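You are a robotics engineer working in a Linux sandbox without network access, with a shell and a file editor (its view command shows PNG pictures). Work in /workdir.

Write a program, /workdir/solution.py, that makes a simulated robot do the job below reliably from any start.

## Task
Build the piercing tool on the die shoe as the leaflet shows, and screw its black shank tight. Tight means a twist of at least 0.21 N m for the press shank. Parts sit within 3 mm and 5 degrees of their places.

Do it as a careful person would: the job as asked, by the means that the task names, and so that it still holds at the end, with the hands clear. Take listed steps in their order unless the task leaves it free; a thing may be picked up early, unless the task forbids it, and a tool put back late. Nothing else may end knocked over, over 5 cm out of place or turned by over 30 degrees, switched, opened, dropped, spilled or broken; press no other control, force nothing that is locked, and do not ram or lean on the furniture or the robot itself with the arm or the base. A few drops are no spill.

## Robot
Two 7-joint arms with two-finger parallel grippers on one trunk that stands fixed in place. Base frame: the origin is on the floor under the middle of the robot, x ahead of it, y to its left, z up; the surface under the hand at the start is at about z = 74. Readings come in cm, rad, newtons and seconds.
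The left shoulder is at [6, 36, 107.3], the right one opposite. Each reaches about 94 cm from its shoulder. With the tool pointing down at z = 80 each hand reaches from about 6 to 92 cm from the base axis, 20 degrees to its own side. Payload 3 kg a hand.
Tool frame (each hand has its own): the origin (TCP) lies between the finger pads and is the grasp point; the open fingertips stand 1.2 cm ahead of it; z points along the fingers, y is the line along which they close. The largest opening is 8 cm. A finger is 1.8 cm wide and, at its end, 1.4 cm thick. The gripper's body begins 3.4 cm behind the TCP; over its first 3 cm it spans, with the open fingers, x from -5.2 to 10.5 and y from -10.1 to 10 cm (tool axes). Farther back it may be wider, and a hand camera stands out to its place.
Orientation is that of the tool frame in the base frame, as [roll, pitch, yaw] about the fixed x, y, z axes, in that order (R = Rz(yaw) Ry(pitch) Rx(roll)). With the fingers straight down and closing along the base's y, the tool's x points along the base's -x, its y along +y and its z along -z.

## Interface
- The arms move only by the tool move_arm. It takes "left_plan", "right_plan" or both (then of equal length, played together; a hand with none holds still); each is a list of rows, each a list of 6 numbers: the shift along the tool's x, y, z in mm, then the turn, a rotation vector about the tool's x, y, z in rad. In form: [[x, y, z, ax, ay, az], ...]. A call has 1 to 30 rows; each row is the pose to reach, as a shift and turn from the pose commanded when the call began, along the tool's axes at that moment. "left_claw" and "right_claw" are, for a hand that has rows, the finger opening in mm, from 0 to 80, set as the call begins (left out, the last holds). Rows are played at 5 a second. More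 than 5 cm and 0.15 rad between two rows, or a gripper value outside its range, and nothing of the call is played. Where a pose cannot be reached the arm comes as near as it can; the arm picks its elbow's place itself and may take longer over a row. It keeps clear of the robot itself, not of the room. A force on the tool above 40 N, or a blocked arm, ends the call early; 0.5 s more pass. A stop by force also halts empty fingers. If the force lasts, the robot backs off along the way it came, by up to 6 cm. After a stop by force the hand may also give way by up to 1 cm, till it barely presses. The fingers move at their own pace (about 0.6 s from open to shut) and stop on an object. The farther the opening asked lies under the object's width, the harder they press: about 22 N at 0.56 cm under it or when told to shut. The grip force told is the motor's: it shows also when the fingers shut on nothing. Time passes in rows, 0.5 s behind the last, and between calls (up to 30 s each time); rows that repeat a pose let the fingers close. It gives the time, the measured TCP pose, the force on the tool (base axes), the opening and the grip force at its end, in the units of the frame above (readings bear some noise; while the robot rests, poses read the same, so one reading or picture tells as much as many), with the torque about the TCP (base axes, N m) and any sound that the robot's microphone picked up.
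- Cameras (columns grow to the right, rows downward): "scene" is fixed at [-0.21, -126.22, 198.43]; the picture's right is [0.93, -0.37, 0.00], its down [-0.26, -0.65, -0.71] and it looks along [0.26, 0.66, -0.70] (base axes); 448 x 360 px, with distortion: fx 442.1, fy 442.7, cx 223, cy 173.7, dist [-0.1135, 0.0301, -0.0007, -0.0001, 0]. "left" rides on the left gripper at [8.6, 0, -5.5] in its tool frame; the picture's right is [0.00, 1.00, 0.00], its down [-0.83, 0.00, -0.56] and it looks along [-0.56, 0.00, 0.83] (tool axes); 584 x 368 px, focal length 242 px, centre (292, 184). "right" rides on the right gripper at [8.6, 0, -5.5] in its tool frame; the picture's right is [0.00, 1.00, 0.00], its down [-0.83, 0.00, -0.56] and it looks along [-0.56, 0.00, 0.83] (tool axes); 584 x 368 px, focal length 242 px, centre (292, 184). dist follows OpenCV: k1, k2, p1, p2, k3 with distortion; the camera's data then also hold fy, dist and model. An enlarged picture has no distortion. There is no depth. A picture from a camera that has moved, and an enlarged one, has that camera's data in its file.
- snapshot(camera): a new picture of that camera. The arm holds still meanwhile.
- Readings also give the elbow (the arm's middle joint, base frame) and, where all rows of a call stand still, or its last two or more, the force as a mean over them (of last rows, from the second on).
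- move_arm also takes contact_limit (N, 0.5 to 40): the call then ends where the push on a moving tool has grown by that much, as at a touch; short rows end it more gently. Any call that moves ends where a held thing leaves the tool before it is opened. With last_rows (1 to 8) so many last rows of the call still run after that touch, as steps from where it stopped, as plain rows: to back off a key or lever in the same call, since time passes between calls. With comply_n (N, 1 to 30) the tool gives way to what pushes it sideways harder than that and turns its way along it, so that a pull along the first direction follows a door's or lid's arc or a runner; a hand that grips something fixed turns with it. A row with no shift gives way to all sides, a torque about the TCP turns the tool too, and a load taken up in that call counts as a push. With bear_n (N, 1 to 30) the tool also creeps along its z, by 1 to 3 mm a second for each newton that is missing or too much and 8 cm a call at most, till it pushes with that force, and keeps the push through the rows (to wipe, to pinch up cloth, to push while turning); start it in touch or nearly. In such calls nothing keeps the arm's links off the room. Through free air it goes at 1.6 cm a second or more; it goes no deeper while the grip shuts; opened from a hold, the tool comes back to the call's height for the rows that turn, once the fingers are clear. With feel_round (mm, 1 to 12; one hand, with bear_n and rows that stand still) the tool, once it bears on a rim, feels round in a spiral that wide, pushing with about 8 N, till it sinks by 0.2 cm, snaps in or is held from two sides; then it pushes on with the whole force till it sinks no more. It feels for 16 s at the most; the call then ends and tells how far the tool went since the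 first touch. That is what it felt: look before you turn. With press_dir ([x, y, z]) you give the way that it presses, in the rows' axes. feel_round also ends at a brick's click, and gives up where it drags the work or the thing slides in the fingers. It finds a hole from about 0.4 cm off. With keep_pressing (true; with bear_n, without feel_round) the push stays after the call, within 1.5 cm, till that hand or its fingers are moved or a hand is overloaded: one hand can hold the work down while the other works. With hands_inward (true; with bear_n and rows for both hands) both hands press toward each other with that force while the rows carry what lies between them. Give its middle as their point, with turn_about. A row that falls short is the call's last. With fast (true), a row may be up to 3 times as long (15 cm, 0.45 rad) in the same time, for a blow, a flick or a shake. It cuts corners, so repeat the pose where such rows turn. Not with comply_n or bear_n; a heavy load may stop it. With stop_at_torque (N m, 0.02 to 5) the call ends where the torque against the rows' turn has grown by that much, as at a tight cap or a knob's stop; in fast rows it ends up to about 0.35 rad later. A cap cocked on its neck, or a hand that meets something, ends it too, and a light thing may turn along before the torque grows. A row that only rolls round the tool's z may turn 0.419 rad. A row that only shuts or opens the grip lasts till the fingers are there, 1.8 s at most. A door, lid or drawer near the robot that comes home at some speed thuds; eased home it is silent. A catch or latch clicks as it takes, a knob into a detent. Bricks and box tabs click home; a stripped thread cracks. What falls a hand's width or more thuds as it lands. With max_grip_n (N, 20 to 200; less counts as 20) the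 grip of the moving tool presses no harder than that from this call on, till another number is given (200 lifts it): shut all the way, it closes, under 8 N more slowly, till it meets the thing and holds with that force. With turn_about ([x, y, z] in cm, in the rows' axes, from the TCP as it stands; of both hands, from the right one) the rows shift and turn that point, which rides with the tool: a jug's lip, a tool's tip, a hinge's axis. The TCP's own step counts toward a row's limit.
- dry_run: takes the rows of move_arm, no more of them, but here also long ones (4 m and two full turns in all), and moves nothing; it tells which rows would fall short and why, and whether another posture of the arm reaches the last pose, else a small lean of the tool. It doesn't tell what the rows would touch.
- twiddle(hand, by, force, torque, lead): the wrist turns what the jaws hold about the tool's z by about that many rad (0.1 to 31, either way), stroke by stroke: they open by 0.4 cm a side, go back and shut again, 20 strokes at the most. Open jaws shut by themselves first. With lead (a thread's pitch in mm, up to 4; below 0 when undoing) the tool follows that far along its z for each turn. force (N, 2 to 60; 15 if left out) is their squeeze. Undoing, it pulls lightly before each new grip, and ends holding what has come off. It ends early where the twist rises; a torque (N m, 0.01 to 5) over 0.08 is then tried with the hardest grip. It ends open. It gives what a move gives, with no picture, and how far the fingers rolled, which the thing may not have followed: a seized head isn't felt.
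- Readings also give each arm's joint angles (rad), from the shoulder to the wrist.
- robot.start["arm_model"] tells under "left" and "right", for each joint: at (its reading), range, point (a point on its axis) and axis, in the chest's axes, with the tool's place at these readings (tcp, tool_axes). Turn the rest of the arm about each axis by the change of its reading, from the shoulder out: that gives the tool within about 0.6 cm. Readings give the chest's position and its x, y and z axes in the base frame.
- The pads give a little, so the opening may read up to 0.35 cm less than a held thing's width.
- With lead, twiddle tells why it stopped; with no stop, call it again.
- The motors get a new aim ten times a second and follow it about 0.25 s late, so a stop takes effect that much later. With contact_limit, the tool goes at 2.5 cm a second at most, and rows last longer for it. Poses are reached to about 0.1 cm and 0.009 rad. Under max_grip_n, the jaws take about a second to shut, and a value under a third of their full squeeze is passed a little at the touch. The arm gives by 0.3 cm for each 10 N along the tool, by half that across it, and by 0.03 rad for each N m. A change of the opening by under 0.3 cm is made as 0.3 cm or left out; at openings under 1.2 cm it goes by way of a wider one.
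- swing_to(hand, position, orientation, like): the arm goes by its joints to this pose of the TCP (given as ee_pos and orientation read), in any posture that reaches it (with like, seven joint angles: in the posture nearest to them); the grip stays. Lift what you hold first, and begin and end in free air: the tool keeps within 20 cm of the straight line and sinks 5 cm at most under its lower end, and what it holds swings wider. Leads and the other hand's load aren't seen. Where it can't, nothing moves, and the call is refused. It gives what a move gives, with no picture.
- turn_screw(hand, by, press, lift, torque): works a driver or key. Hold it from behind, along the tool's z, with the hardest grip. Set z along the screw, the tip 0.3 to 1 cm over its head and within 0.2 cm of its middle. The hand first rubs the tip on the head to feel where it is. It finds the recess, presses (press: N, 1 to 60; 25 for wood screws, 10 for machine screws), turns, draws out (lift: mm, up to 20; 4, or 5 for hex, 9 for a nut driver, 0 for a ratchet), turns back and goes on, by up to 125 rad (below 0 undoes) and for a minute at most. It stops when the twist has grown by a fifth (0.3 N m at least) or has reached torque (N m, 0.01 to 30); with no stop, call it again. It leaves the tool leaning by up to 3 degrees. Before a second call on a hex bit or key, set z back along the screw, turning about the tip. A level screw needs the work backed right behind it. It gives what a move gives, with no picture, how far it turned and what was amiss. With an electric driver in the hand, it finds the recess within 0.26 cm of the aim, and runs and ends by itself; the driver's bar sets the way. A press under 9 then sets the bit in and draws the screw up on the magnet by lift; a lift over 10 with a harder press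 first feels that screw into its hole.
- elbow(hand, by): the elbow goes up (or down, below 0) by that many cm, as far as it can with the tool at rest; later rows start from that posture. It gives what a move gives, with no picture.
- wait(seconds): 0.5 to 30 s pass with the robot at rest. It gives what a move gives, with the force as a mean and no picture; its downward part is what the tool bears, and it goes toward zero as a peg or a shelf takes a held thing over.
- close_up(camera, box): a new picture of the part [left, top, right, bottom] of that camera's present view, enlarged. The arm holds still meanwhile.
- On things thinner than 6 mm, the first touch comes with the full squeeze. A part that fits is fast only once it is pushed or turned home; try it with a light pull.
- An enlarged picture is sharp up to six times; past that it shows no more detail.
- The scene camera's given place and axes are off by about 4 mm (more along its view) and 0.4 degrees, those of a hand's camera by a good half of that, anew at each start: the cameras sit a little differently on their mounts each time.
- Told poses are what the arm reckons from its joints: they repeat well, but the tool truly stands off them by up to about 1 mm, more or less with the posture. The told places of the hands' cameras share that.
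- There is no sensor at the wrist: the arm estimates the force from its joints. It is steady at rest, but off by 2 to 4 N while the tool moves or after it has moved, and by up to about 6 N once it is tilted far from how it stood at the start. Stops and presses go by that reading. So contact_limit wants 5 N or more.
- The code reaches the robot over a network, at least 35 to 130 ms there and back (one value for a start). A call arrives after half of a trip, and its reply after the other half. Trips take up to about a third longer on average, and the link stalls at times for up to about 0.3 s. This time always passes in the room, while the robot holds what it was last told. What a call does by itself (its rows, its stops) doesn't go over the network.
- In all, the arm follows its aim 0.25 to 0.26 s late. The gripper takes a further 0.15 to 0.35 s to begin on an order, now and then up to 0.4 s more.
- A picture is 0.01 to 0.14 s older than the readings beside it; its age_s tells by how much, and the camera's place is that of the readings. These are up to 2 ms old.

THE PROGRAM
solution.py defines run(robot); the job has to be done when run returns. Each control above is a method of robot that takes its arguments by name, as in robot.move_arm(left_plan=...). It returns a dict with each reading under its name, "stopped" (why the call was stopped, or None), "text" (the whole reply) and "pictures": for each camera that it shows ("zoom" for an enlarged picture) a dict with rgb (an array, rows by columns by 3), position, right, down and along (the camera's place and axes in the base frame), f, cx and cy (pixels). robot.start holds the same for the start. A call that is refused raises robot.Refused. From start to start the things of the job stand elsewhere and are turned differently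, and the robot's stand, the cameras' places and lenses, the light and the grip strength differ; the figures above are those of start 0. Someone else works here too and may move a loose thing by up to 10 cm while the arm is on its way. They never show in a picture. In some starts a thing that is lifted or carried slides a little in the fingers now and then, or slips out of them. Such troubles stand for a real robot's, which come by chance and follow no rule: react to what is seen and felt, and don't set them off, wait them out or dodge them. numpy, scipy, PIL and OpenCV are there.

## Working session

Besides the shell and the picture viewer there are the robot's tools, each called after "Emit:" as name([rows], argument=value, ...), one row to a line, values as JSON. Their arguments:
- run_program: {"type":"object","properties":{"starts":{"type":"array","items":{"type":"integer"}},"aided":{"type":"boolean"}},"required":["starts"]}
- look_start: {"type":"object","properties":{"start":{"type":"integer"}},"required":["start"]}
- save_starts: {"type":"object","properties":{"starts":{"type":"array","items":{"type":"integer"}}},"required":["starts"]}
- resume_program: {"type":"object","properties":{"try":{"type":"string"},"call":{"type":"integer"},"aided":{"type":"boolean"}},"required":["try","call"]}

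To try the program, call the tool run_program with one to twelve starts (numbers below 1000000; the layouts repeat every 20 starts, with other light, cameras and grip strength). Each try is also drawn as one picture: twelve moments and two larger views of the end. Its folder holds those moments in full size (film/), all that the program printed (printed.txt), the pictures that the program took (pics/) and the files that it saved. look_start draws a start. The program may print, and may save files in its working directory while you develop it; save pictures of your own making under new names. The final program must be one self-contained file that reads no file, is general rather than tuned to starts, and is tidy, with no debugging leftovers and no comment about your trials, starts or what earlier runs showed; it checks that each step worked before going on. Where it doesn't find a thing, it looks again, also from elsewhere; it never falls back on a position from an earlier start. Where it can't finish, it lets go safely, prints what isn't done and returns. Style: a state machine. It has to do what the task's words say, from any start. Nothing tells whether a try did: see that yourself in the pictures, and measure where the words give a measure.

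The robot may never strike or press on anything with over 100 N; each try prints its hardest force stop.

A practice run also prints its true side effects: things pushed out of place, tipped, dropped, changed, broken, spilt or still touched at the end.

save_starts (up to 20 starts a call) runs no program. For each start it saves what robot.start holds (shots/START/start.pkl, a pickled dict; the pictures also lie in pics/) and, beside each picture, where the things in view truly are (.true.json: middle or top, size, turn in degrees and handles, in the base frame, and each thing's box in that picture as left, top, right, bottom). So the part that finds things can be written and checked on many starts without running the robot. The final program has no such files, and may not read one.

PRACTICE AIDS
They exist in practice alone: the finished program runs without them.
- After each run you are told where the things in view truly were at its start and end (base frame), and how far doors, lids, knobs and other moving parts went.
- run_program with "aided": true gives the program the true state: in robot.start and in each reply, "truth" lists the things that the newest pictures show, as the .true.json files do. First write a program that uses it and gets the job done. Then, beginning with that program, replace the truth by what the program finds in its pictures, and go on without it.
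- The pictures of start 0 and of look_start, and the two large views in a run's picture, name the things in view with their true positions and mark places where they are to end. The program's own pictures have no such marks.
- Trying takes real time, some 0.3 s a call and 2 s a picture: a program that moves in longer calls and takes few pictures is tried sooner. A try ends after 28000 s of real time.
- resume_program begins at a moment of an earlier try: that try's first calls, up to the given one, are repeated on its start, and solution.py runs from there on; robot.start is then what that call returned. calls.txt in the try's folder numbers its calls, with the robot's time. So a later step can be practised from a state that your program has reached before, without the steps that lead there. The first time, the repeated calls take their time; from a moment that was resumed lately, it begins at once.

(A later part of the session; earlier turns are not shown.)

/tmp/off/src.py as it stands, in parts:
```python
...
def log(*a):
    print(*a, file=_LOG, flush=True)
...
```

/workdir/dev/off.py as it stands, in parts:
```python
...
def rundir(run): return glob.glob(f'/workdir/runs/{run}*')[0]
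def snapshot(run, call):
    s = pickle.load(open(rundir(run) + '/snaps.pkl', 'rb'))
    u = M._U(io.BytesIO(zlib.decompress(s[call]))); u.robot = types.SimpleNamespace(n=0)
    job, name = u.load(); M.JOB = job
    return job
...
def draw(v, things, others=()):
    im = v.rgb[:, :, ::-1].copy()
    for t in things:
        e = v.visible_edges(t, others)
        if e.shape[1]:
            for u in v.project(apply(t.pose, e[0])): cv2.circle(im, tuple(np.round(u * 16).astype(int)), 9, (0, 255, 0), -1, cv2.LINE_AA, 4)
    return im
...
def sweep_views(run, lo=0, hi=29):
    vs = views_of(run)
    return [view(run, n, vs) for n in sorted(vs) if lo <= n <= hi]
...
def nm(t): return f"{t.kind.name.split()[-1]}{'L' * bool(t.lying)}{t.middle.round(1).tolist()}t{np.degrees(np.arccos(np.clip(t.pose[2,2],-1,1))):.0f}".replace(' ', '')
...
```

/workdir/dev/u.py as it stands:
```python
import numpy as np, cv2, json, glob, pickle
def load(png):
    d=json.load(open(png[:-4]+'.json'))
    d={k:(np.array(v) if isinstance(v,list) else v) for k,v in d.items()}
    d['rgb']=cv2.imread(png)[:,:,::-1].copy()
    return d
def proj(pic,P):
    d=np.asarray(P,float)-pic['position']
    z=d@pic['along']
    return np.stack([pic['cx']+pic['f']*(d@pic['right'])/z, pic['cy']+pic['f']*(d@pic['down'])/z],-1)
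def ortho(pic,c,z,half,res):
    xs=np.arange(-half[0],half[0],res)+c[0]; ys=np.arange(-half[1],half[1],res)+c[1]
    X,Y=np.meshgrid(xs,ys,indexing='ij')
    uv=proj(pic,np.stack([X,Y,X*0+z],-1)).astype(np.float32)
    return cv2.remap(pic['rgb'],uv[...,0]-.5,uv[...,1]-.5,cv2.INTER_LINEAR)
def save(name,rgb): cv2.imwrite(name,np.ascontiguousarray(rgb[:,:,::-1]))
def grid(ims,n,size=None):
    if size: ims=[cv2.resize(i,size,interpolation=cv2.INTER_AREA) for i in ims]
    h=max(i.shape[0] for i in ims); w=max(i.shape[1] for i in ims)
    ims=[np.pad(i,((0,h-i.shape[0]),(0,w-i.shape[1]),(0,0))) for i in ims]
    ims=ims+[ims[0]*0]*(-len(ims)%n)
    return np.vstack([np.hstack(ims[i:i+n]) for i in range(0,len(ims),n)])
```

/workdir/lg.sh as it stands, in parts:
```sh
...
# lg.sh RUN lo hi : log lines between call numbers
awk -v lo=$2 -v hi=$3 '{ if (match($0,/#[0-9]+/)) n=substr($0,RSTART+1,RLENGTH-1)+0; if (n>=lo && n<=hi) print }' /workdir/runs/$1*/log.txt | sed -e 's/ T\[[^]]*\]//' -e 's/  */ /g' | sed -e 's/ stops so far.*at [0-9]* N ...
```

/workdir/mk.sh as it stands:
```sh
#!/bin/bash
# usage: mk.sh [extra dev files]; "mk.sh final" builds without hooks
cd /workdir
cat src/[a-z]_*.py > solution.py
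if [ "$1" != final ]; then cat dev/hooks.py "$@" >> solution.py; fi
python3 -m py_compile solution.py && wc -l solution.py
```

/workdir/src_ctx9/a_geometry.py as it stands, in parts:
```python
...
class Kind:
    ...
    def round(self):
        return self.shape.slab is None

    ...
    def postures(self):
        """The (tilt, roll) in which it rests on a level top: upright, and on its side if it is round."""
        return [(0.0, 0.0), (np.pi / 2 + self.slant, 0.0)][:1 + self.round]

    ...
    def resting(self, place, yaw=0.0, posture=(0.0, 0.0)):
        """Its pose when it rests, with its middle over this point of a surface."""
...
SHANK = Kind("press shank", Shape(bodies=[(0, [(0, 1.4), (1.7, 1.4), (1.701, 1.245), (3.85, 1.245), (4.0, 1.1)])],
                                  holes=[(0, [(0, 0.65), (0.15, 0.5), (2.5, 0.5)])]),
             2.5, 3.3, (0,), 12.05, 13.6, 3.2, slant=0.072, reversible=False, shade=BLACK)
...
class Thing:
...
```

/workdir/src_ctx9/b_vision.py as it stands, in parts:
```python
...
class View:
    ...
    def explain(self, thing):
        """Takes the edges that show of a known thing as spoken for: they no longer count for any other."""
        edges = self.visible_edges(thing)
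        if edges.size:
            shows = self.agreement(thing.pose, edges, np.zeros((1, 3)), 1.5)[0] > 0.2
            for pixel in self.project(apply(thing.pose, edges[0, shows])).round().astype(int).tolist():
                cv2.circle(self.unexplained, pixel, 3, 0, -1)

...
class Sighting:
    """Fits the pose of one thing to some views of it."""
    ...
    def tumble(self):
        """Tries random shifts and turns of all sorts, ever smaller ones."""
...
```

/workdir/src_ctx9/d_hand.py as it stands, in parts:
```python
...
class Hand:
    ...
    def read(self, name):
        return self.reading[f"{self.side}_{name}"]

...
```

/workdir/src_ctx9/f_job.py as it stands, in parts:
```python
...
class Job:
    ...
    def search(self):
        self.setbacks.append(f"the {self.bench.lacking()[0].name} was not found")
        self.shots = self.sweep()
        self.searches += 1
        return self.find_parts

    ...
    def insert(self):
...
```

```bash
cd /workdir && sed -n 800,1180p solution.py
```

```text
    def command(self, path, **options):
        """One call of move_arm; False if it ended early."""
        self.note(self.robot.move_arm(**self.plan(path), **options))
        if self.reading["stopped"] or "out of reach" in self.reading["text"]:
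            return False
        lag = as_step(inverse(path[-1]) @ self.pose)
        if norm(lag[:3]) < 0.25 + 0.05 * norm(self.read("ft_force")) and "bear_n" not in options:
            self.aim = path[-1] @ nudge(0.3 * lag * (norm(lag[:3]) < 0.25))
        return True

    def move(self, *poses, shift=ROW_SHIFT, settle=0, **options):
        """Goes through the poses; False if the robot stopped on the way."""
        path = self.between(poses, shift)
        path += [path[-1]] * settle
        return all(self.command(path[first:first + self.MOST_ROWS], **options)
                   for first in range(0, len(path), self.MOST_ROWS))

    def reaches(self, poses):
        path = self.between(poses)
        path = path[::-(len(path) // 24 + 1)][::-1]
        return "every row is in reach" in self.robot.dry_run(**self.plan(path))["text"]

    def set_fingers(self, opening, **options):
        self.command([self.aim], **{f"{self.side}_claw": float(np.clip(10 * opening, 0, 80))}, **options)

    def park(self, height):
        """Goes up to that height and aside, and into its usual posture."""
        arrived = self.move(raised_to(self.aim, max(self.aim[2, 3], height)), self.rest)
        joints = self.read("joint angles")
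        self.rest_joints = self.rest_joints or joints
        if not arrived or abs(np.subtract(joints, self.rest_joints)).max() > 0.4:
            angles = Rotation.from_matrix(self.rest[:3, :3]).as_euler("xyz")
            self.note(self.robot.swing_to(hand=self.side, position=self.rest[:3, 3].tolist(),
                                          orientation=angles.tolist(), like=self.rest_joints))

    def view_of(self, picture):
        told = shifted(told_camera(picture), -self.offset)
        return View(picture, told @ self.lens, told @ inverse(self.mount), self.opening)

    def picture(self, box):
        return self.robot.close_up(camera=self.side, box=[float(side) for side in box])["pictures"]["zoom"]

    def box_round(self, points, margin):
        """The part of the camera's present view that shows these points with a margin round them."""
        view = View(self.whole_view, self.pose @ self.mount @ self.lens, self.pose, self.opening)
        pixels = view.project((np.reshape(points, (-1, 1, 3)) + margin * np.r_[np.eye(3), -np.eye(3)]).reshape(-1, 3))
        whole = np.array(view.rgb.shape[1::-1], float)
        low, high = np.clip(pixels.min(0), 0, whole), np.clip(pixels.max(0), 0, whole)
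        size = whole * np.clip(((high - low) / whole).max(), 1 / 6, 1)
        corner = np.clip((low + high - size) / 2, 0, whole - size)
        return np.r_[corner, corner + size]

    def look(self, points, margin):
        return self.view_of(self.picture(self.box_round(points, margin)))

    def calibrate(self, stations, shoe):
        """Finds the camera's true place on the hand, and the shoe's, from (tool pose, pictures) pairs."""
        shots = [(station, picture) for station, (_, pictures) in enumerate(stations) for picture in pictures]
        told = [told_camera(picture) for _, picture in shots]
        tools = [stations[station][0] for station, _ in shots]
        tilt = Rotation.from_matrix([(inverse(t) @ c)[:3, :3] for t, c in zip(tools, told)]).mean().as_matrix()
        system = np.concatenate([np.c_[camera[:3, :3] @ tilt.T, np.eye(3)] for camera in told])
        gaps = np.concatenate([(camera - tool)[:3, 3] for camera, tool in zip(told, tools)])
        place, self.offset = np.linalg.lstsq(system, gaps, rcond=None)[0].reshape(2, 3)
        self.mount, self.lens = make_pose(place, tilt), np.eye(4)

        seen = []
        for station, picture in shots:
            view = self.view_of(picture)
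            sighting = Sighting(Thing(SHOE, shoe), [view]).search([X, Y], 1.0, Z, 0.02)
            sighting.search([X, Y, Z], 0.5).refine([0.2, 0.2, 0.3, 0.01, 0.01, 0.01])
            if sighting.score > 0.3:
                edges = sighting.shown[0][1]
                seen.append((station, view, edges, view.match(sighting.pose, edges, 2)))
        if len(seen) < 0.7 * len(shots):
            return False
        # how far off these may be: the camera's pose, the shoe's pose, and the arm's place at each station
        spread = np.array([0.2] * 3 + [0.003] * 3 + [1.0] * 3 + [0.001, 0.001, 0.03] + [0.04] * 3 * len(stations))

        def errors(trial):
            step = trial * spread
            poses = [shifted(shoe @ nudge(step[6:12]), shift) for shift in step[12:].reshape(-1, 3)]
            return np.concatenate([
                edge_errors(view, view.camera @ inverse(view.camera @ nudge(step[:6])) @ poses[station], edges, found)
                for station, view, edges, found in seen] + [6 * trial])

        step = least_squares(errors, np.zeros_like(spread)).x * spread
        self.lens, self.shoe = nudge(step[:6]), shoe @ nudge(step[6:12])
        return True


# ------------------------------------------------------------------------------ room and grasps

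SPARE = 1.2                 # how much wider than a part the fingers open to take it
SLACK = 0.7                 # and to let it go
SCOOP = -0.56               # the pitch at which a lying part is taken, to be stood up
LEAN = 0.45                 # the pitch at which a part close to the shoulder can still be reached
ASIDE = 14.0                # how far along the bench, beyond the outermost parts, one may be put down
SEAT, STAND, MOVE, DRAG = "seat", "stand", "move", "drag"       # what the hand goes to a part for


@dataclass(eq=False)
class Grasp:
    part: Thing
    aim: str
    tool: np.ndarray        # the tool's pose in the part's frame
    cost: float = 0.0
    skew: float = 0.0       # the fingers come down turned by this much, and turn the part as they shut
    span: float = 0.0       # between the fingers, where that is not the kind's usual width

    @property
    def pose(self):
        pose = self.part.pose @ self.tool @ spin(self.skew)
        return tool_pose(pose[:3, 3], *tool_angles(pose)[:2])

    @property
    def width(self):
        return self.span or self.part.kind.width

    @property
    def opening(self):
        if self.aim == DRAG:
            return 0.0 if self.part.kind.round else 1.6
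        return round((self.width + SPARE) / np.cos(self.skew) + 1.8 * abs(np.tan(self.skew)), 1)


def top_grasps(part):
    kind = part.kind
    if kind.round:
        places = [(0, yaw) for yaw in np.arange(24) * np.pi / 12]
    else:
        places = list(product(np.arange(-6, 7) * 0.65, (0, np.pi)))
    ways = [Grasp(part, SEAT if abs(x) < 3.5 else MOVE, tool_pose((x, 0, kind.grip), yaw), 0.15 * x ** 2)
            for x, yaw in places]
    ways += [Grasp(part, MOVE, tool_pose((x, 0, max(kind.grip, 1.6)), yaw, LEAN), 1 + 0.15 * x ** 2)
             for x, yaw in places[::3]]
    for grasp in ways:      # the fingers close along a level line, however the part leans
        grasp.cost += 4 * abs((part.pose @ grasp.tool)[2, 1])
    return ways


def side_grasps(part):
    """For a round part that lies; the fingers keep a little farther off another thing than off the table."""
    kind, height = part.kind, part.kind.shape.height
    over_axis = 1.45 - kind.width / 2 + 0.25 * (part.foot[2] > TABLE + 0.3)

    def from_above(along, yaw, pitch=0.0):
        point = apply(part.pose, along * Z) + (over_axis + 0.25 * bool(pitch)) * Z
        return inverse(part.pose) @ tool_pose(point, yaw, pitch)

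    ways = []
    for up in (1, -1) if kind.reversible else (1,):
        along, yaw = kind.scoop if up > 0 else height - kind.scoop, heading(-up * part.pose[:3, 2])
        if abs(part.pose[2, 2]) < 0.25:
            ways.append(Grasp(part, STAND, from_above(along, yaw, SCOOP)))
        for side in (0, np.pi):
            ways += [Grasp(part, MOVE, from_above(along, yaw + side), 2.0 + 3 * abs(skew), skew=skew)
                     for skew in (0, -0.3, 0.3, -0.6, 0.6)[:1 if kind is SPRING else None]]
            if height + SPARE < 8:
                ways.append(Grasp(part, MOVE, from_above(height / 2, yaw + side + np.pi / 2), 2.8, span=height))
    return ways


def cross_grasps(part):
    """For a round part that leans: anywhere along it, the hand leaning away from what it rests against."""
    shape, axis = part.kind.shape, part.pose[:3, 2] * np.sign(part.pose[2, 2])
    rise, ways = np.arcsin(axis[2]), []
    for along in np.arange(0.8, shape.height, 1.0):
        span = 2 * max(radius for _, radius, low, high in shape.barrels if low - 1.1 < along < high + 1.1)
        for (side, way), short in product(((0, -1), (np.pi, 1)), (0, 0.3, 0.6)):
            if 0 < rise - short < 0.95:
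                tool = tool_pose(apply(part.pose, along * Z), heading(axis) + side, way * (rise - short))
                cost = 1.5 + short + 0.2 * abs(along - shape.height / 2)
                ways.append(Grasp(part, MOVE, inverse(part.pose) @ tool @ make_pose(-0.4 * Z), cost, span=span))
    return ways


def grasps(part):
    """The ways to take a part as it rests now."""
    if not part.kind.round:
        return top_grasps(part)
    return (side_grasps if part.lying else top_grasps)(part) + (cross_grasps(part) if part.askew else [])


def useful_grasps(part):
    return [grasp for grasp in grasps(part) if grasp.aim != MOVE]


def squared(kind, grip):
    """A part's pose in the tool frame after the shutting fingers have centred it and turned it flat to them."""
    middle, axis = Thing(kind, grip).middle, grip[:3, 2]
    if abs(axis[1]) < 0.7:
        flat = axis * (1, 0, 1)
        grip = nudge(np.r_[0, 0, 0, np.cross(axis, flat / norm(flat))]) @ grip
    return shifted(grip, middle * (1, 0, 1) - Thing(kind, grip).middle)


def touches(part):
    """The ways to set the fingertips on top of a part, to drag it."""
    top = part.outline[:, 2].max() if part.kind.round else part.pose[2, 3] + part.kind.shape.slab[2]
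    along = heading(part.pose[:3, 2 if part.lying else 0])
    return [Grasp(part, DRAG, inverse(part.pose) @ tool_pose(np.r_[part.middle[:2], top + FINGERTIP] + aside, yaw),
                  norm(aside))
            for yaw in along + np.arange(8) * np.pi / 4
            for aside in np.outer((0, -0.6, 0.6), turn(along) @ Y)]


class Bench:
    """What stands where, and how much room that leaves."""

    def __init__(self):
        self.things = []
        self.top = TABLE    # height of the table
        self.area = None    # corners of the part of the table over which the parts were laid out

    def all_of(self, kind):
        return [thing for thing in self.things if thing.kind is kind]

    def besides(self, *things):
        return [thing for thing in self.things if thing not in things]

    def lacking(self):
        """The kinds of which fewer are known than there must be."""
        return [kind for kind in (SHOE, LEAFLET, BLOCK, *LEAFLET_ORDER)
                if len(self.all_of(kind)) < max(1, len(kind.seats))]

    @property
    def shoe(self):
        return self.all_of(SHOE)[0]

    def seat(self, kind, x):
        return self.shoe.pose @ make_pose((x, 0, kind.seat))

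    def finished_tool(self, before=None):
        """The parts in their seats: all, or those that go in before this kind."""
        count = STEPS.index((before, before.seats[0])) if before else len(STEPS)
        return [Thing(kind, self.seat(kind, x), True) for kind, x in STEPS[:count]]

    def take_stock(self, views, kinds=(LEAFLET, BLOCK, *LEAFLET_ORDER)):
        """Forgets the things that the views show to be gone, and adds those that lack and show well.

        Returns the doubtful finds, the likeliest first.
        """
        for thing in [thing for thing in self.things if thing.loose or thing.kind is BLOCK]:
            sighting = self.sight(thing, views)
            if sighting.well_shown and sighting.belief < GONE:
                self.things.remove(thing)
        for thing, view in product(self.things, views):
            view.explain(thing)
        table, doubts = Relief(views, self.top), []
        for small, count, last in ((False, 4, False), (False, 10, True), (True, 6, False), (True, 24, True)):
            wanted = [kind for kind in self.lacking() if kind in kinds and kind.round == small]
            found = [(prior * sighting.belief, prior, sighting)
                     for prior, sighting in self.candidates(wanted, views, table, count)]
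            for belief, prior, sighting in sorted(found, key=lambda entry: -entry[0]):
                thing = Thing(sighting.kind, sighting.pose)
                if belief < HINT or thing.kind not in self.lacking() or self.taken(thing):
                    continue
                belief = prior * sighting.belief
                if belief > (SEEN if last and not thing.loose else SURE):
                    self.things.append(thing)
                    for view in views:
                        view.explain(thing)
                elif last and thing.loose:
                    doubts.append((belief, thing))
        return [thing for _, thing in sorted(doubts, key=lambda doubt: -doubt[0])]

    def candidates(self, kinds, views, table, count):
        """Fits of these kinds to the views, each with a weight for how likely its place is.

        They are sought on the table, on other things and in the holes that take them.
        """
        floors = [table] + [Relief(views, thing.pose[2, 3] + thing.kind.shape.slab[2], thing.outline)
                            for thing in self.things if kinds and not (thing.kind.round or thing.lying)]
        for kind in kinds:
            for posture in kind.postures:
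                guesses = [guess for floor in floors for guess in floor.likeliest_places(kind, posture, 3 * count)]
                guesses = [thing for _, thing in sorted(guesses, key=lambda guess: -guess[0])
                           if self.supported(thing) and not self.taken(thing)]
                for thing in guesses[:count]:
                    astray = self.area is not None and box_distance(thing.middle[:2], *self.area) > 3
                    unlikely = astray or kind is PILLAR and not thing.lying
                    yield 0.75 if unlikely else 1.0, self.sight(thing, views)
            for block, x in product(self.all_of(BLOCK), BLOCK_X) if kind is PILLAR else ():
                yield 1.4, self.sight(Thing(kind, block.pose @ make_pose((x, 0, 0.6))), views)
            yield from self.in_seats(kind, views)

    def in_seats(self, kind, views):
        way = kind.entry - kind.seat
        for x in kind.seats if self.all_of(SHOE) else ():
            halfway = Thing(kind, shifted(self.seat(kind, x), way / 2 * Z))
            yield 1.3, Sighting(halfway, views, self.things).search([Z], way / 2 + 0.2)

    def leaning_on(self, support, kind, views):
        """The likeliest thing of this kind that leans from the table on the support, or None."""
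        for thing in Relief(views, self.top, support.outline).likeliest_poses(kind, kind.leanings, [0]):
            if support.distance(apply(thing.pose, kind.shape.surface)).min() < 0.5 and not self.taken(thing, 0.25):
                return thing
        return None

    def identify(self, views, place, leaning_guesses):
        """Adds the lacking thing that these close views of a place show, however it leans; False if there is none."""
        for thing, view in product(self.things, views):
            view.explain(thing)
        kinds = [kind for kind in self.lacking() if kind.seats]
        reach = max([kind.size for kind in kinds] + [3])
        relief = Relief(views, self.top, np.array([place - reach, place + reach]))
        foot = np.r_[place[:2], self.top]
        near = [thing for thing in self.things if thing.kind is not LEAFLET and thing.distance(foot) < 12]
        fits = [(weight * sighting.belief * sighting.well_shown, Thing(kind, sighting.pose))
                for kind in kinds for weight, sighting in self.in_seats(kind, views)]
        for leaning, guesses, least in ((False, 8, SURE), (True, leaning_guesses, CLEAR)):
            tops = [thing.outline[:, 2].max() for thing in near if not (leaning and thing.kind is PILLAR)]
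            lifts = np.arange(0, max(tops + [self.top]) - self.top + 0.4, 0.6)
            for kind in kinds:
                tried = []
                for thing in relief.likeliest_poses(kind, kind.leanings if leaning else kind.postures, lifts):
                    points = thing.outline
                    if len(tried) < guesses and all(KDTree(other).query(points)[0].max() > 0.7 for other in tried):
                        if self.touching(thing, 0.6) and not self.taken(thing, 0.25):
                            tried.append(points)
                            sighting = Sighting(thing, views, self.things).tumble()
                            fits.append((sighting.belief * sighting.well_shown, Thing(kind, sighting.pose)))
            for belief, thing in sorted(fits, key=lambda fit: -fit[0]):
                thing.settle(self.top)
                if belief > least and self.touching(thing, 0.3) and not self.taken(thing):
                    self.things.append(thing)
                    return True
        return False

    def sight(self, thing, views):
        turns = thing.lying or not thing.kind.round
        views = [view for view in views if view.covers(view.project(thing.outline)).any()]
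        sighting = Sighting(thing, views, self.besides(thing))
        return sighting.search([X, Y], 0.4, Z, turns * 0.4 / thing.kind.shape.extent)

    def supported(self, thing):
        foot = thing.foot
        return foot[2] < self.top or any(other.distance(foot) < 0.6 for other in self.things)

    def touching(self, thing, gap):
        points = apply(thing.pose, thing.kind.shape.surface)
        return min(points[:, 2].min() - self.top, self.gaps(points, self.things).min()) < gap

    def taken(self, thing, share=0.1):
        """Whether something else fills more than this share of the room that the thing would need."""
        filling = thing.filling
        return any(other.contains(filling).mean() > share + 0.2 * ((thing.kind, other.kind) == (PILLAR, BLOCK))
                   for other in self.things if box_distance(other.middle, filling.min(0), filling.max(0))
                   < other.kind.shape.extent)

    @staticmethod
    def gaps(points, things, most=3.0):
        low, high = points.min(0), points.max(0)
        gaps = [most]
        for thing in things:
            if box_distance(thing.middle, low, high) < thing.kind.shape.extent + most:
                gaps.append(min(most, thing.distance(points).min()))
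        return np.array(gaps)

    def crowding(self, pose, opening, things, least=0.25):
        """0 where the gripper has ample room, more as it has less, infinite where it would touch."""
        skin = apply(pose, gripper_skin(opening))
        gaps = self.gaps(skin, things, 2.5)
        if gaps.min() < least or skin[:, 2].min() < self.top + 0.05:
            return np.inf
        return 3 * ((1 - gaps / 2.5) ** 3).sum()

    def lowest_clear(self, home, kind, things):
        """The tool pose over home that is as low as the things round it allow."""
        skin = gripper_skin(kind.width + SLACK)
        lift = -0.15
        while lift < 12:
            gap = self.gaps(apply(shifted(home, lift * Z), skin), things, 1.0).min()
            if gap > 0.24:
                break
            lift += max(0.1, 0.24 - gap)
        return shifted(home, lift * Z)

    def lift(self, points, things, margin):
```

```bash
cd /workdir && echo 'STOP = lambda job, state: False' > dev/nostop.py && ./mk.sh dev/nostop.py
```

```text
2015 solution.py
```

Emit:
run_program(starts=[144,149,147])

```text
start 144: the program ran to its end; ended at 1772 s after 817 calls; force stops 0; side effects: none; picture: runs/054_start144/film.png
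truly, at the start (base frame, cm): guide pillar middle [50.0, 23.7, 80.8], turned -113.0 degrees; die button middle [60.3, 0.7, 75.2], turned -113.0 degrees; bronze pillar collar middle [52.9, 32.9, 74.8], turned 11.0 degrees; red rubber spring middle [26.9, 9.8, 75.5], turned -114.0 degrees; piercing punch middle [28.2, 22.6, 77.1], turned -156.0 degrees; guide pillar middle [48.1, 19.3, 80.8], turned -113.0 degrees; die button middle [58.2, 33.7, 75.2], turned -119.0 degrees; bronze pillar collar middle [58.6, 7.3, 74.8], turned 36.0 degrees; red rubber spring middle [34.9, 33.2, 75.5], turned 21.0 degrees; piercing punch middle [43.9, 30.8, 77.1], turned -19.0 degrees; yellow stripper plate middle [43.0, -29.2, 74.5], turned -82.0 degrees; punch plate middle [54.9, -18.5, 76.6], turned -106.0 degrees; blue top plate middle [60.4, -33.7, 74.6], turned 180.0 degrees; press shank middle [26.5, -5.5, 75.4], turned -27.0 degrees; leaflet middle [75.1, 0.2, 87.3], turned -92.0 degrees; pillar block middle [47.1, 17.1, 75.7], turned -113.0 degrees
truly, at the end (base frame, cm): guide pillar middle [42.0, -12.0, 80.8], turned -61.0 degrees; die button middle [42.0, -2.2, 76.8], turned -136.0 degrees; bronze pillar collar middle [42.0, -12.0, 77.6], turned 131.0 degrees; red rubber spring middle [42.1, 2.0, 80.9], turned 137.0 degrees; guide pillar middle [42.1, 2.0, 80.8], turned -28.0 degrees; die button middle [42.0, -7.9, 76.8], turned -150.0 degrees; bronze pillar collar middle [42.0, 2.0, 77.6], turned 66.0 degrees; red rubber spring middle [42.0, -12.1, 80.9], turned -105.0 degrees; piercing punch middle [42.1, -7.8, 81.7], turned -39.0 degrees; yellow stripper plate middle [42.1, -5.0, 78.9], turned -90.0 degrees; punch plate middle [42.1, -5.0, 85.0], turned -90.0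 degrees; blue top plate middle [42.2, -5.0, 85.5], turned -91.0 degrees; press shank middle [42.1, -5.0, 88.1], turned 63.0 degrees

start 149: the program ran to its end; ended at 856 s after 443 calls; force stops 0; side effects: none; picture: runs/054_start149/film.png
truly, at the start (base frame, cm): guide pillar middle [65.8, 27.2, 80.8], turned -81.0 degrees; die button middle [70.4, 1.1, 75.2], turned 80.0 degrees; bronze pillar collar middle [77.1, 4.7, 74.8], turned -131.0 degrees; red rubber spring middle [75.2, 17.7, 75.5], turned -164.0 degrees; piercing punch middle [80.4, 36.8, 77.1], turned 41.0 degrees; guide pillar middle [66.6, 22.5, 80.8], turned -81.0 degrees; die button middle [52.2, 5.2, 75.2], turned 80.0 degrees; bronze pillar collar middle [57.2, 17.3, 74.8], turned 177.0 degrees; red rubber spring middle [48.4, 18.3, 75.5], turned -94.0 degrees; piercing punch middle [49.5, 34.7, 77.1], turned 74.0 degrees; yellow stripper plate middle [51.0, -15.7, 74.5], turned 107.0 degrees; punch plate middle [55.8, -41.1, 76.6], turned 118.0 degrees; blue top plate middle [73.0, -31.8, 74.6], turned 126.0 degrees; press shank middle [54.0, -28.5, 75.4], turned -179.0 degrees; die shoe middle [62.0, -5.0, 75.4], turned -90.0 degrees; pillar block middle [67.0, 20.1, 75.7], turned -81.0 degrees
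truly, at the end (base frame, cm): guide pillar middle [62.1, 2.0, 80.8], turned -29.0 degrees; die button middle [62.1, -7.8, 76.8], turned 32.0 degrees; bronze pillar collar middle [62.0, -12.0, 77.6], turned -113.0 degrees; red rubber spring middle [61.9, -12.0, 80.9], turned -160.0 degrees; piercing punch middle [62.0, -7.8, 81.7], turned 10.0 degrees; guide pillar middle [61.9, -12.0, 80.8], turned -30.0 degrees; die button middle [62.0, -2.2, 76.8], turned 127.0 degrees; bronze pillar collar middle [62.0, 2.0, 77.6], turned 176.0 degrees; red rubber spring middle [62.1, 2.0, 80.9], turned -14.0 degrees; piercing punch middle [62.1, -2.2, 81.7], turned 42.0 degrees; yellow stripper plate middle [62.0, -5.0, 78.9], turned 90.0 degrees; punch plate middle [62.0, -5.0, 85.0], turned 89.0 degrees; blue top plate middle [62.0, -5.0, 85.5], turned 88.0 degrees; press shank middle [62.0, -5.0, 88.1], turned -67.0 degrees

start 147: the program ran to its end; ended at 894 s after 499 calls; force stops 0; side effects: none; picture: runs/054_start147/film.png
truly, at the start (base frame, cm): guide pillar middle [58.5, 39.4, 80.8], turned -89.0 degrees; die button middle [48.1, 34.8, 75.2], turned -95.0 degrees; bronze pillar collar middle [40.0, 19.4, 74.8], turned 174.0 degrees; red rubber spring middle [32.8, 28.6, 75.5], turned -130.0 degrees; piercing punch middle [52.1, 19.7, 77.1], turned 81.0 degrees; guide pillar middle [58.6, 34.7, 80.8], turned -89.0 degrees; die button middle [57.4, 50.2, 75.2], turned -2.0 degrees; bronze pillar collar middle [31.7, 15.0, 74.8], turned 75.0 degrees; red rubber spring middle [60.1, 13.8, 75.5], turned 114.0 degrees; piercing punch middle [34.9, 36.9, 77.1], turned -74.0 degrees; yellow stripper plate middle [34.0, 0.4, 74.5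], turned -92.0 degrees; punch plate middle [57.6, -20.1, 76.6], turned 89.0 degrees; blue top plate middle [39.2, -28.0, 74.6], turned 130.0 degrees; press shank middle [40.1, -13.6, 75.4], turned 90.0 degrees; pillar block middle [58.7, 32.3, 75.7], turned -89.0 degrees; die shoe middle [47.0, 5.0, 75.4], turned -90.0 degrees
truly, at the end (base frame, cm): guide pillar middle [47.1, 12.0, 80.8], turned -46.0 degrees; die button middle [47.0, 7.8, 76.8], turned -110.0 degrees; bronze pillar collar middle [47.0, -2.0, 77.6], turned -126.0 degrees; red rubber spring middle [46.9, -2.1, 80.9], turned 125.0 degrees; piercing punch middle [47.0, 2.1, 81.7], turned 80.0 degrees; guide pillar middle [47.0, -2.0, 80.8], turned -29.0 degrees; die button middle [47.0, 2.1, 76.8], turned 29.0 degrees; bronze pillar collar middle [47.1, 12.0, 77.6], turned 164.0 degrees; red rubber spring middle [47.1, 12.0, 80.9], turned 129.0 degrees; piercing punch middle [47.1, 7.7, 81.7], turned -120.0 degrees; yellow stripper plate middle [47.0, 4.9, 78.9], turned -90.0 degrees; punch plate middle [47.1, 5.0, 85.0], turned 89.0 degrees; blue top plate middle [47.1, 5.0, 85.5], turned 89.0 degrees; press shank middle [47.1, 5.0, 88.1], turned 26.0 degrees
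```

```bash
cd /workdir && ls -la final_v1.py solution.py && grep -nE "SETBACK|IDENT|STOCK|SEE .* press shank" runs/054_start144/log.txt | cut -c1-220 | head -90
```

```text
-rw-r--r-- 1 agent agent  94273 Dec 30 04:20 final_v1.py
-rw-r--r-- 1 agent agent 102226 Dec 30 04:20 solution.py
40:  IDENT [43.8 30.7 77.2] piercing punch [43.9 30.8 77.2] axis [0. 0. 1.]
48:  IDENT [26.5 -5.6 75.4]
55:  IDENT [ 81.4 -47.7  75.4]
62:  IDENT [ 44.2 -43.1  76. ]
69:  IDENT [ 19.6 -26.7  75.4]
88:  STOCK gone new doubts shankL[26.4,-5.7,75.4] shank[27.8,-5.8,76.0] shankL[44.4,-43.6,75.4] shank[44.0,-43.1,76.0]
95:  IDENT [24.7 41.6 75.4]
103:  IDENT [26.4 -5.7 75.4]
110:  IDENT [ 44.4 -43.6  75.4]
129:  STOCK gone new doubts shankL[26.4,-5.6,75.4] shank[80.5,-47.9,76.0] shankL[17.5,-46.7,75.4] shank[27.8,-5.4,76.0]
137:  IDENT [ 17.5 -46.7  75.4]
144:  IDENT [19.  1. 76.]
151:  IDENT [ 19.6 -30.4  75.4]
158:  IDENT [ 80.5 -47.9  76. ]
165:  IDENT [26.4 -5.6 75.4]
184:  STOCK gone new doubts shankL[26.5,-5.6,75.4] shank[44.1,-43.0,76.0] shankL[43.9,-43.0,75.4] shank[25.7,39.7,76.0]
191:  IDENT [25.7 39.7 76. ]
199:  IDENT [ 44.1 -43.   76. ]
206:  IDENT [26.5 -5.6 75.4]
225:  STOCK gone new doubts shankL[26.4,-5.6,75.4] shankL[17.4,46.7,75.4] shankL[44.5,-43.7,75.4] shank[44.3,-43.1,76.0]
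232:  IDENT [17.4 46.7 75.4]
240:  IDENT [ 19.6 -23.1  75.4]
247:  IDENT [ 44.5 -43.7  75.4]
254:  IDENT [26.4 -5.6 75.4]
273:  STOCK gone new doubts shankL[26.4,-5.6,75.4] shank[44.3,-43.6,76.0] shankL[21.1,-30.6,75.4]
281:  IDENT [ 21.1 -30.6  75.4]
288:  IDENT [ 44.3 -43.6  76. ]
295:  IDENT [26.4 -5.6 75.4] press shank [26.6 -5.7 75.4] axis [ 0.89 -0.45 -0.07]
309:SETBACK the die button slipped out
318:  STOCK gone new button[60.2,0.4,75.2] doubts
673:  SEE measure press shank sc 0.50 n [212] at [24.66 -4.62 75.55] d [-0.13  0.19 -0.02] r [0.01 0.02 1.32]
676:  SEE measure press shank sc 0.74 n [215] at [24.7  -4.65 75.51] d [ 0.04 -0.04 -0.04] r [-0.   -0.01 -0.07]
691:  SEE measure press shank sc 0.46 n [211] at [33.6  29.08 75.56] d [ 0.25 -0.2  -0.01] r [ 0.03 -0.01 -0.39]
694:  SEE measure press shank sc 0.69 n [222] at [33.48 29.15 75.52] d [-0.12  0.07 -0.04] r [-0.02  0.01  0.03]
708:  SEE measure press shank sc 0.86 n [226] at [ 53.56 -26.49  74.03] d [-0.02  0.07 -0.02] r [ 0.05 -0.05  0.  ]
711:  SEE measure press shank sc 0.87 n [225] at [ 53.57 -26.46  74.01] d [ 0.01  0.04 -0.02] r [ 0.03 -0.1   0.  ]
718:SETBACK the press shank slipped out
727:  STOCK gone new doubts shankL[56.5,-11.4,75.4] shankL[44.5,-43.0,75.4] shank[56.3,-12.4,76.0] shank[57.5,-10.6,76.0]
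734:  IDENT [ 56.5 -11.4  75.4] press shank [ 56.5 -11.4  75.4] axis [-0.81 -0.58 -0.07]
740:  SEE measure press shank sc 0.61 n [210] at [ 58.12 -10.27  75.56] d [-0.06  0.01 -0.  ] r [ 0.01 -0.02  0.35]
743:  SEE measure press shank sc 0.66 n [215] at [ 58.1  -10.18  75.54] d [-0.02  0.08 -0.02] r [-0.01  0.01  0.36]
758:  SEE measure press shank sc 0.58 n [212] at [ 44.63 -24.49  75.57] d [0.05 0.08 0.01] r [-0.06  0.   -0.66]
761:  SEE measure press shank sc 0.64 n [222] at [ 44.62 -24.54  75.54] d [-0.02 -0.05 -0.03] r [ 0.03 -0.    0.99]
778:  SEE measure press shank sc 0.84 n [224] at [ 32.42 -26.52  74.  ] d [ 0.09 -0.03 -0.  ] r [-0.09 -0.03 -0.  ]
781:  SEE measure press shank sc 0.82 n [224] at [ 32.4  -26.57  73.99] d [-0.02 -0.05 -0.01] r [-0.14  0.03  0.  ]
802:  SEE height_over_seat press shank sc 0.77 n [226] at [42.03 -5.02 86.09] d [ 0.03 -0.02  0.03] r [-0.03  0.66  0.  ]
804:  SEE height_over_seat press shank sc 0.79 n [219] at [42.02 -5.02 86.09] d [ 0.03 -0.01  0.03] r [-0.06  0.65  0.  ]
```

```bash
cd /workdir && for s in 147 149; do echo "== $s"; grep -nE -B6 "SETBACK" runs/054_start$s/log.txt | sed -e 's/ T\[[^]]*\]//' -e 's/  */ /g' | cut -c1-230 | head -60; done
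```

```text
== 147
53- #80 152s l {'left_claw': 36.0} p[ 38.58 45.85 100.42] a[-0. 29.8 0.16] F[ 0.8 -1.3 -1.3] o3.66 g0.0 el140
54- #81 155s l p[57.52 50.08 89.06] a[-0.53 -0.4 -0.06] F[ 1.4 0.3 -0.1] o3.66 g0.1 el136
55- SEE measure die button sc 0.89 n [203] at [57.44 50.16 74.05] d [-0.07 0.05 -0. ] r [ 0.03 -0.05 0. ]
56-STATE take die button seat #82 real 168 cpu 52
57- #83 157s l p[57.48 50.15 81.2 ] a[-0.53 -0.4 -0.06] F[0. 0.5 0. ] o3.66 g0.0 el133
58- SEE measure die button sc 0.00 n [201] at [57.04 50.41 74.05] d [-0.4 0.26 0. ] r [-0. 0.01 -0. ]
59:SETBACK the die button is not where it was
--
272- #260 401s l p[60.12 13.79 80.96] a[-0.26 0.3 0.36] F[ 0.9 0.1 -0.6] o4.39 g0.1 el130
273- SEE measure red spring sc 0.92 n [247] at [60.13 13.77 74.06] d [-0.01 0. 0.01] r [-0. -0.08 0. ]
274- #262 402s l p[60.09 13.77 79.41] a[-0.26 0.3 -0.56] F[ 0.8 -0.4 -0.1] o4.39 g0.1 el130
275- #263 404s l {'contact_limit': 12} p[60.15 13.73 76.45] a[-0.26 0.3 -0.56] F[ 0.8 -0.8 0.8] o4.39 g0.1 el128
276- #264 405s l {'left_claw': 0.0, 'max_grip_n': 20} p[60.16 13.76 76.51] a[-0.26 -0.3 0.16] F[ 0.4 -0.2 -0.2] o2.88 g19.8 el128
277- #265 407s l p[60.13 13.75 79.97] a[-0.26 -0.3 0.16] F[ 2. -1.6 -2.6] o2.32 g0.0 el130
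278:SETBACK the red spring slipped out
--
397- SEE measure piercing punch sc 0.87 n [168] at [34.98 36.87 74.06] d [-0.03 -0.03 -0. ] r [ 0.05 -0.04 0. ]
398-STATE take piercing punch seat #365 real 671 cpu 80
399- #366 571s l p[35.04 36.85 84.83] a[-0.79 0.2 -0.06] F[ 1.2 -0.5 0.8] o2.99 g0.1 el139
400- SEE measure piercing punch sc 0.82 n [172] at [34.94 36.85 74.06] d [-0.04 -0.02 -0. ] r [-0.01 0.01 0. ]
401- #368 572s l p[34.91 36.81 83.35] a[-0.79 0.2 -0.06] F[ 0.7 -0.2 0. ] o2.99 g0.1 el139
402- #369 574s l {'contact_limit': 12} p[34.98 36.85 80.89] a[-0.79 0. -0.06] F[-0.4 0. 0.6] o2.99 g0.2 el139 left hand out of reach, approached as far as the arm can: row 6 (row 6: the arm would meet the robot's body; short by 0.
403:SETBACK the arm was stopped on its way
--
418- SEE measure piercing punch sc 0.88 n [168] at [34.96 36.89 74.06] d [-0.03 0.01 0. ] r [0.05 0.01 0. ]
419-STATE take piercing punch seat #382 real 689 cpu 82
420- #383 592s l p[34.97 36.91 84.9 ] a[-0.26 -0.2 -0.16] F[ 0.8 0.8 -0.1] o2.98 g0.0 el139
421- SEE measure piercing punch sc 0.89 n [172] at [34.92 36.86 74.06] d [-0.04 -0.02 0. ] r [-0.01 0. -0. ]
422- #385 593s l p[34.96 36.93 83.38] a[-0.26 -0.2 -0.16] F[1. 0.1 1.1] o2.98 g0.0 el139
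423- #386 595s l {'contact_limit': 12} p[34.92 36.89 80.99] a[-0.26 -0.2 -0.16] F[ 0.3 -0.4 0.2] o2.98 g0.1 el139 left hand out of reach, approached as far as the arm can: row 7 (row 7: joint 4 at its end (1 is at the shoulder); s
424:SETBACK the arm was stopped on its way
== 149
435- #403 690s l p[53.43 17.94 91.49] a[ -1.96 108.4 -0.16] F[-1.5 0.4 -0.5] o3.26 g0.1 el134
436-STATE next_step press shank stand #403 real 880 cpu 138
437-STATE approach press shank seat #404 real 881 cpu 138
438- #405 692s l {'left_claw': 37.0} p[53.43 17.92 91.48] a[ -1.96 108.4 -0.16] F[-1.6 0.5 -0.5] o3.74 g0.0 el134
439- #406 695s l p[54.24 19.99 89. ] a[-1.18 0. 0.06] F[-0.9 0.5 0.6] o3.74 g0.0 el137
440- SEE measure press shank sc 0.12 n [226] at [53.09 20.25 73.97] d [-1.15 0.31 -0. ] r [-0. 0. -0.]
441:SETBACK the press shank is not where it was
```

```bash
cd /workdir && sed -n 40,50p runs/054_start144/log.txt | cut -c1-170; grep -n -B8 "IDENT \[26" runs/054_start144/log.txt | grep STATE; cat > dev/t144.py <<'E'
import sys; sys.path.insert(0,'/workdir/dev')
from off import *
import re
run='054_start144'
L=open(rundir(run)+'/log.txt').read().split('\n')
cases=[]
for i,l in enumerate(L):
    if 'IDENT [26' in l:
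        j=i
        while not L[j].startswith('STATE'): j-=1
        k=i
        while not L[k].startswith('STATE'): k+=1
        cases.append((int(re.search(r'#(\d+)',L[j])[1]),int(re.search(r'#(\d+)',L[k])[1])))
ims=[]
for lo,hi in cases:
    job=snapshot(run,lo); b=job.bench
    vs=sweep_views(run,lo+1,hi)
    t=Thing(SHANK,SHANK.resting((26.5,-5.55,b.top),np.radians(-27),SHANK.postures[1]))
    for th,v in product(b.things,vs): v.explain(th)
    s=Sighting(t,vs,b.things).tumble()
    dark=np.concatenate([v.dark(Thing(SHANK,s.pose).filling) for v,_ in s.shown]).mean()
    print(lo,hi,'score',round(s.score,2),'belief',round(s.belief,2),'dark',round(dark,2),s.well_shown,[e.shape[1] for _,e in s.shown],nm(Thing(SHANK,s.pose)),[round(Sighting(Thing(SHANK,s.pose),[v],b.things).score,2) for v in vs], 'own', [round(Sighting(Thing(SHANK,s.pose),[v],b.things).search([X,Y],0.3).score,2) for v in vs])
    if len(ims)<6: ims+= [draw(v,[Thing(SHANK,s.pose)]) for v in vs]
cv2.imwrite('/workdir/dev/t144.png',np.vstack([np.hstack([cv2.resize(i,(584,368)) for i in ims[:3]]),np.hstack([cv2.resize(i,(584,368)) for i in ims[3:6]])]))
E
python3 dev/t144.py
```

```text
  IDENT [43.8 30.7 77.2] piercing punch [43.9 30.8 77.2] axis [0. 0. 1.]
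STATE inspect  #68 real 137 cpu 44
    #69 128s  l  p[ 37.92  62.08 109.32] a[ 0.   -0.2  -0.36] F[-0.5  0.4 -1.1] T[-0.07 -0.1   0.06] o8.0 g0.0 el139
    #70 129s  r  p[ 38.01 -61.98 109.3 ] a[ 0.   -0.2  -0.04] F[0.2 1.7 0.1] T[-0.15  0.15  0.02] o8.0 g0.0 el139
    #71 130s  r {'right_claw': 80.0} p[ 38.01 -61.98 109.3 ] a[ 0.   -0.2  -0.04] F[0.2 1.7 0.1] T[-0.16  0.15  0.01] o8.0 g0.0 el139
    #72 134s  r  p[38.16  3.43 99.96] a[-0.   35.2  -0.06] F[ 0.2  0.2 -0.5] T[-0.04 -0.09  0.03] o8.0 g0.0 el138
    #74 136s  r  p[46.66 -5.59 99.54] a[ 0.   42.2   0.16] F[-1.3 -0.9 -0.8] T[ 0.04 -0.04 -0.17] o8.0 g0.0 el137
    #76 137s  r  p[ 38.54 -14.58 100.29] a[ 0.   30.2   0.36] F[-0.5  0.5  0.4] T[-0.08 -0.12 -0.07] o8.0 g0.1 el140
  IDENT [26.5 -5.6 75.4]
STATE inspect  #77 real 161 cpu 56
    #78 151s  r  p[ 38.56 -14.56 100.29] a[ 0.   30.2   0.36] F[-0.2  0.6  0.2] T[-0.08 -0.08 -0.07] o8.0 g0.1 el140
41-STATE inspect  #68 real 137 cpu 44
96-STATE inspect  #136 real 280 cpu 109
159-STATE inspect  #213 real 526 cpu 234
200-STATE inspect  #265 real 700 cpu 321
248-STATE inspect  #325 real 889 cpu 415
289-STATE inspect  #377 real 1047 cpu 494
68 77 score 0.38 belief 0.45 dark 0.73 True [204, 189, 212] shankL[26.6,-5.7,75.4]t95 [np.float64(0.63), np.float64(0.52), np.float64(-0.1)] own [np.float64(0.7), np.float64(0.5), np.float64(0.46)]
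136 145 score 0.3 belief 0.37 dark 0.77 True [158, 193, 212] shankL[26.6,-5.7,75.4]t93 [np.float64(0.51), np.float64(0.45), np.float64(-0.09)] own [np.float64(0.53), np.float64(0.45), np.float64(0.38)]
213 221 score 0.38 belief 0.46 dark 0.75 True [212, 189, 211] shankL[26.6,-5.7,75.5]t96 [np.float64(0.67), np.float64(0.5), np.float64(-0.09)] own [np.float64(0.71), np.float64(0.5), np.float64(0.41)]
265 273 score 0.3 belief 0.37 dark 0.77 True [189, 190, 212] shankL[26.6,-5.7,75.4]t92 [np.float64(0.49), np.float64(0.49), np.float64(-0.17)] own [np.float64(0.48), np.float64(0.49), np.float64(0.36)]
325 333 score 0.34 belief 0.41 dark 0.75 True [167, 189, 212] shankL[26.6,-5.7,75.4]t94 [np.float64(0.55), np.float64(0.51), np.float64(-0.1)] own [np.float64(0.59), np.float64(0.48), np.float64(0.44)]
377 385 score 0.41 belief 0.49 dark 0.74 True [212, 191, 211] shankL[26.6,-5.7,75.4]t95 [np.float64(0.64), np.float64(0.52), np.float64(-0.06)] own [np.float64(0.71), np.float64(0.5), np.float64(0.42)]
```

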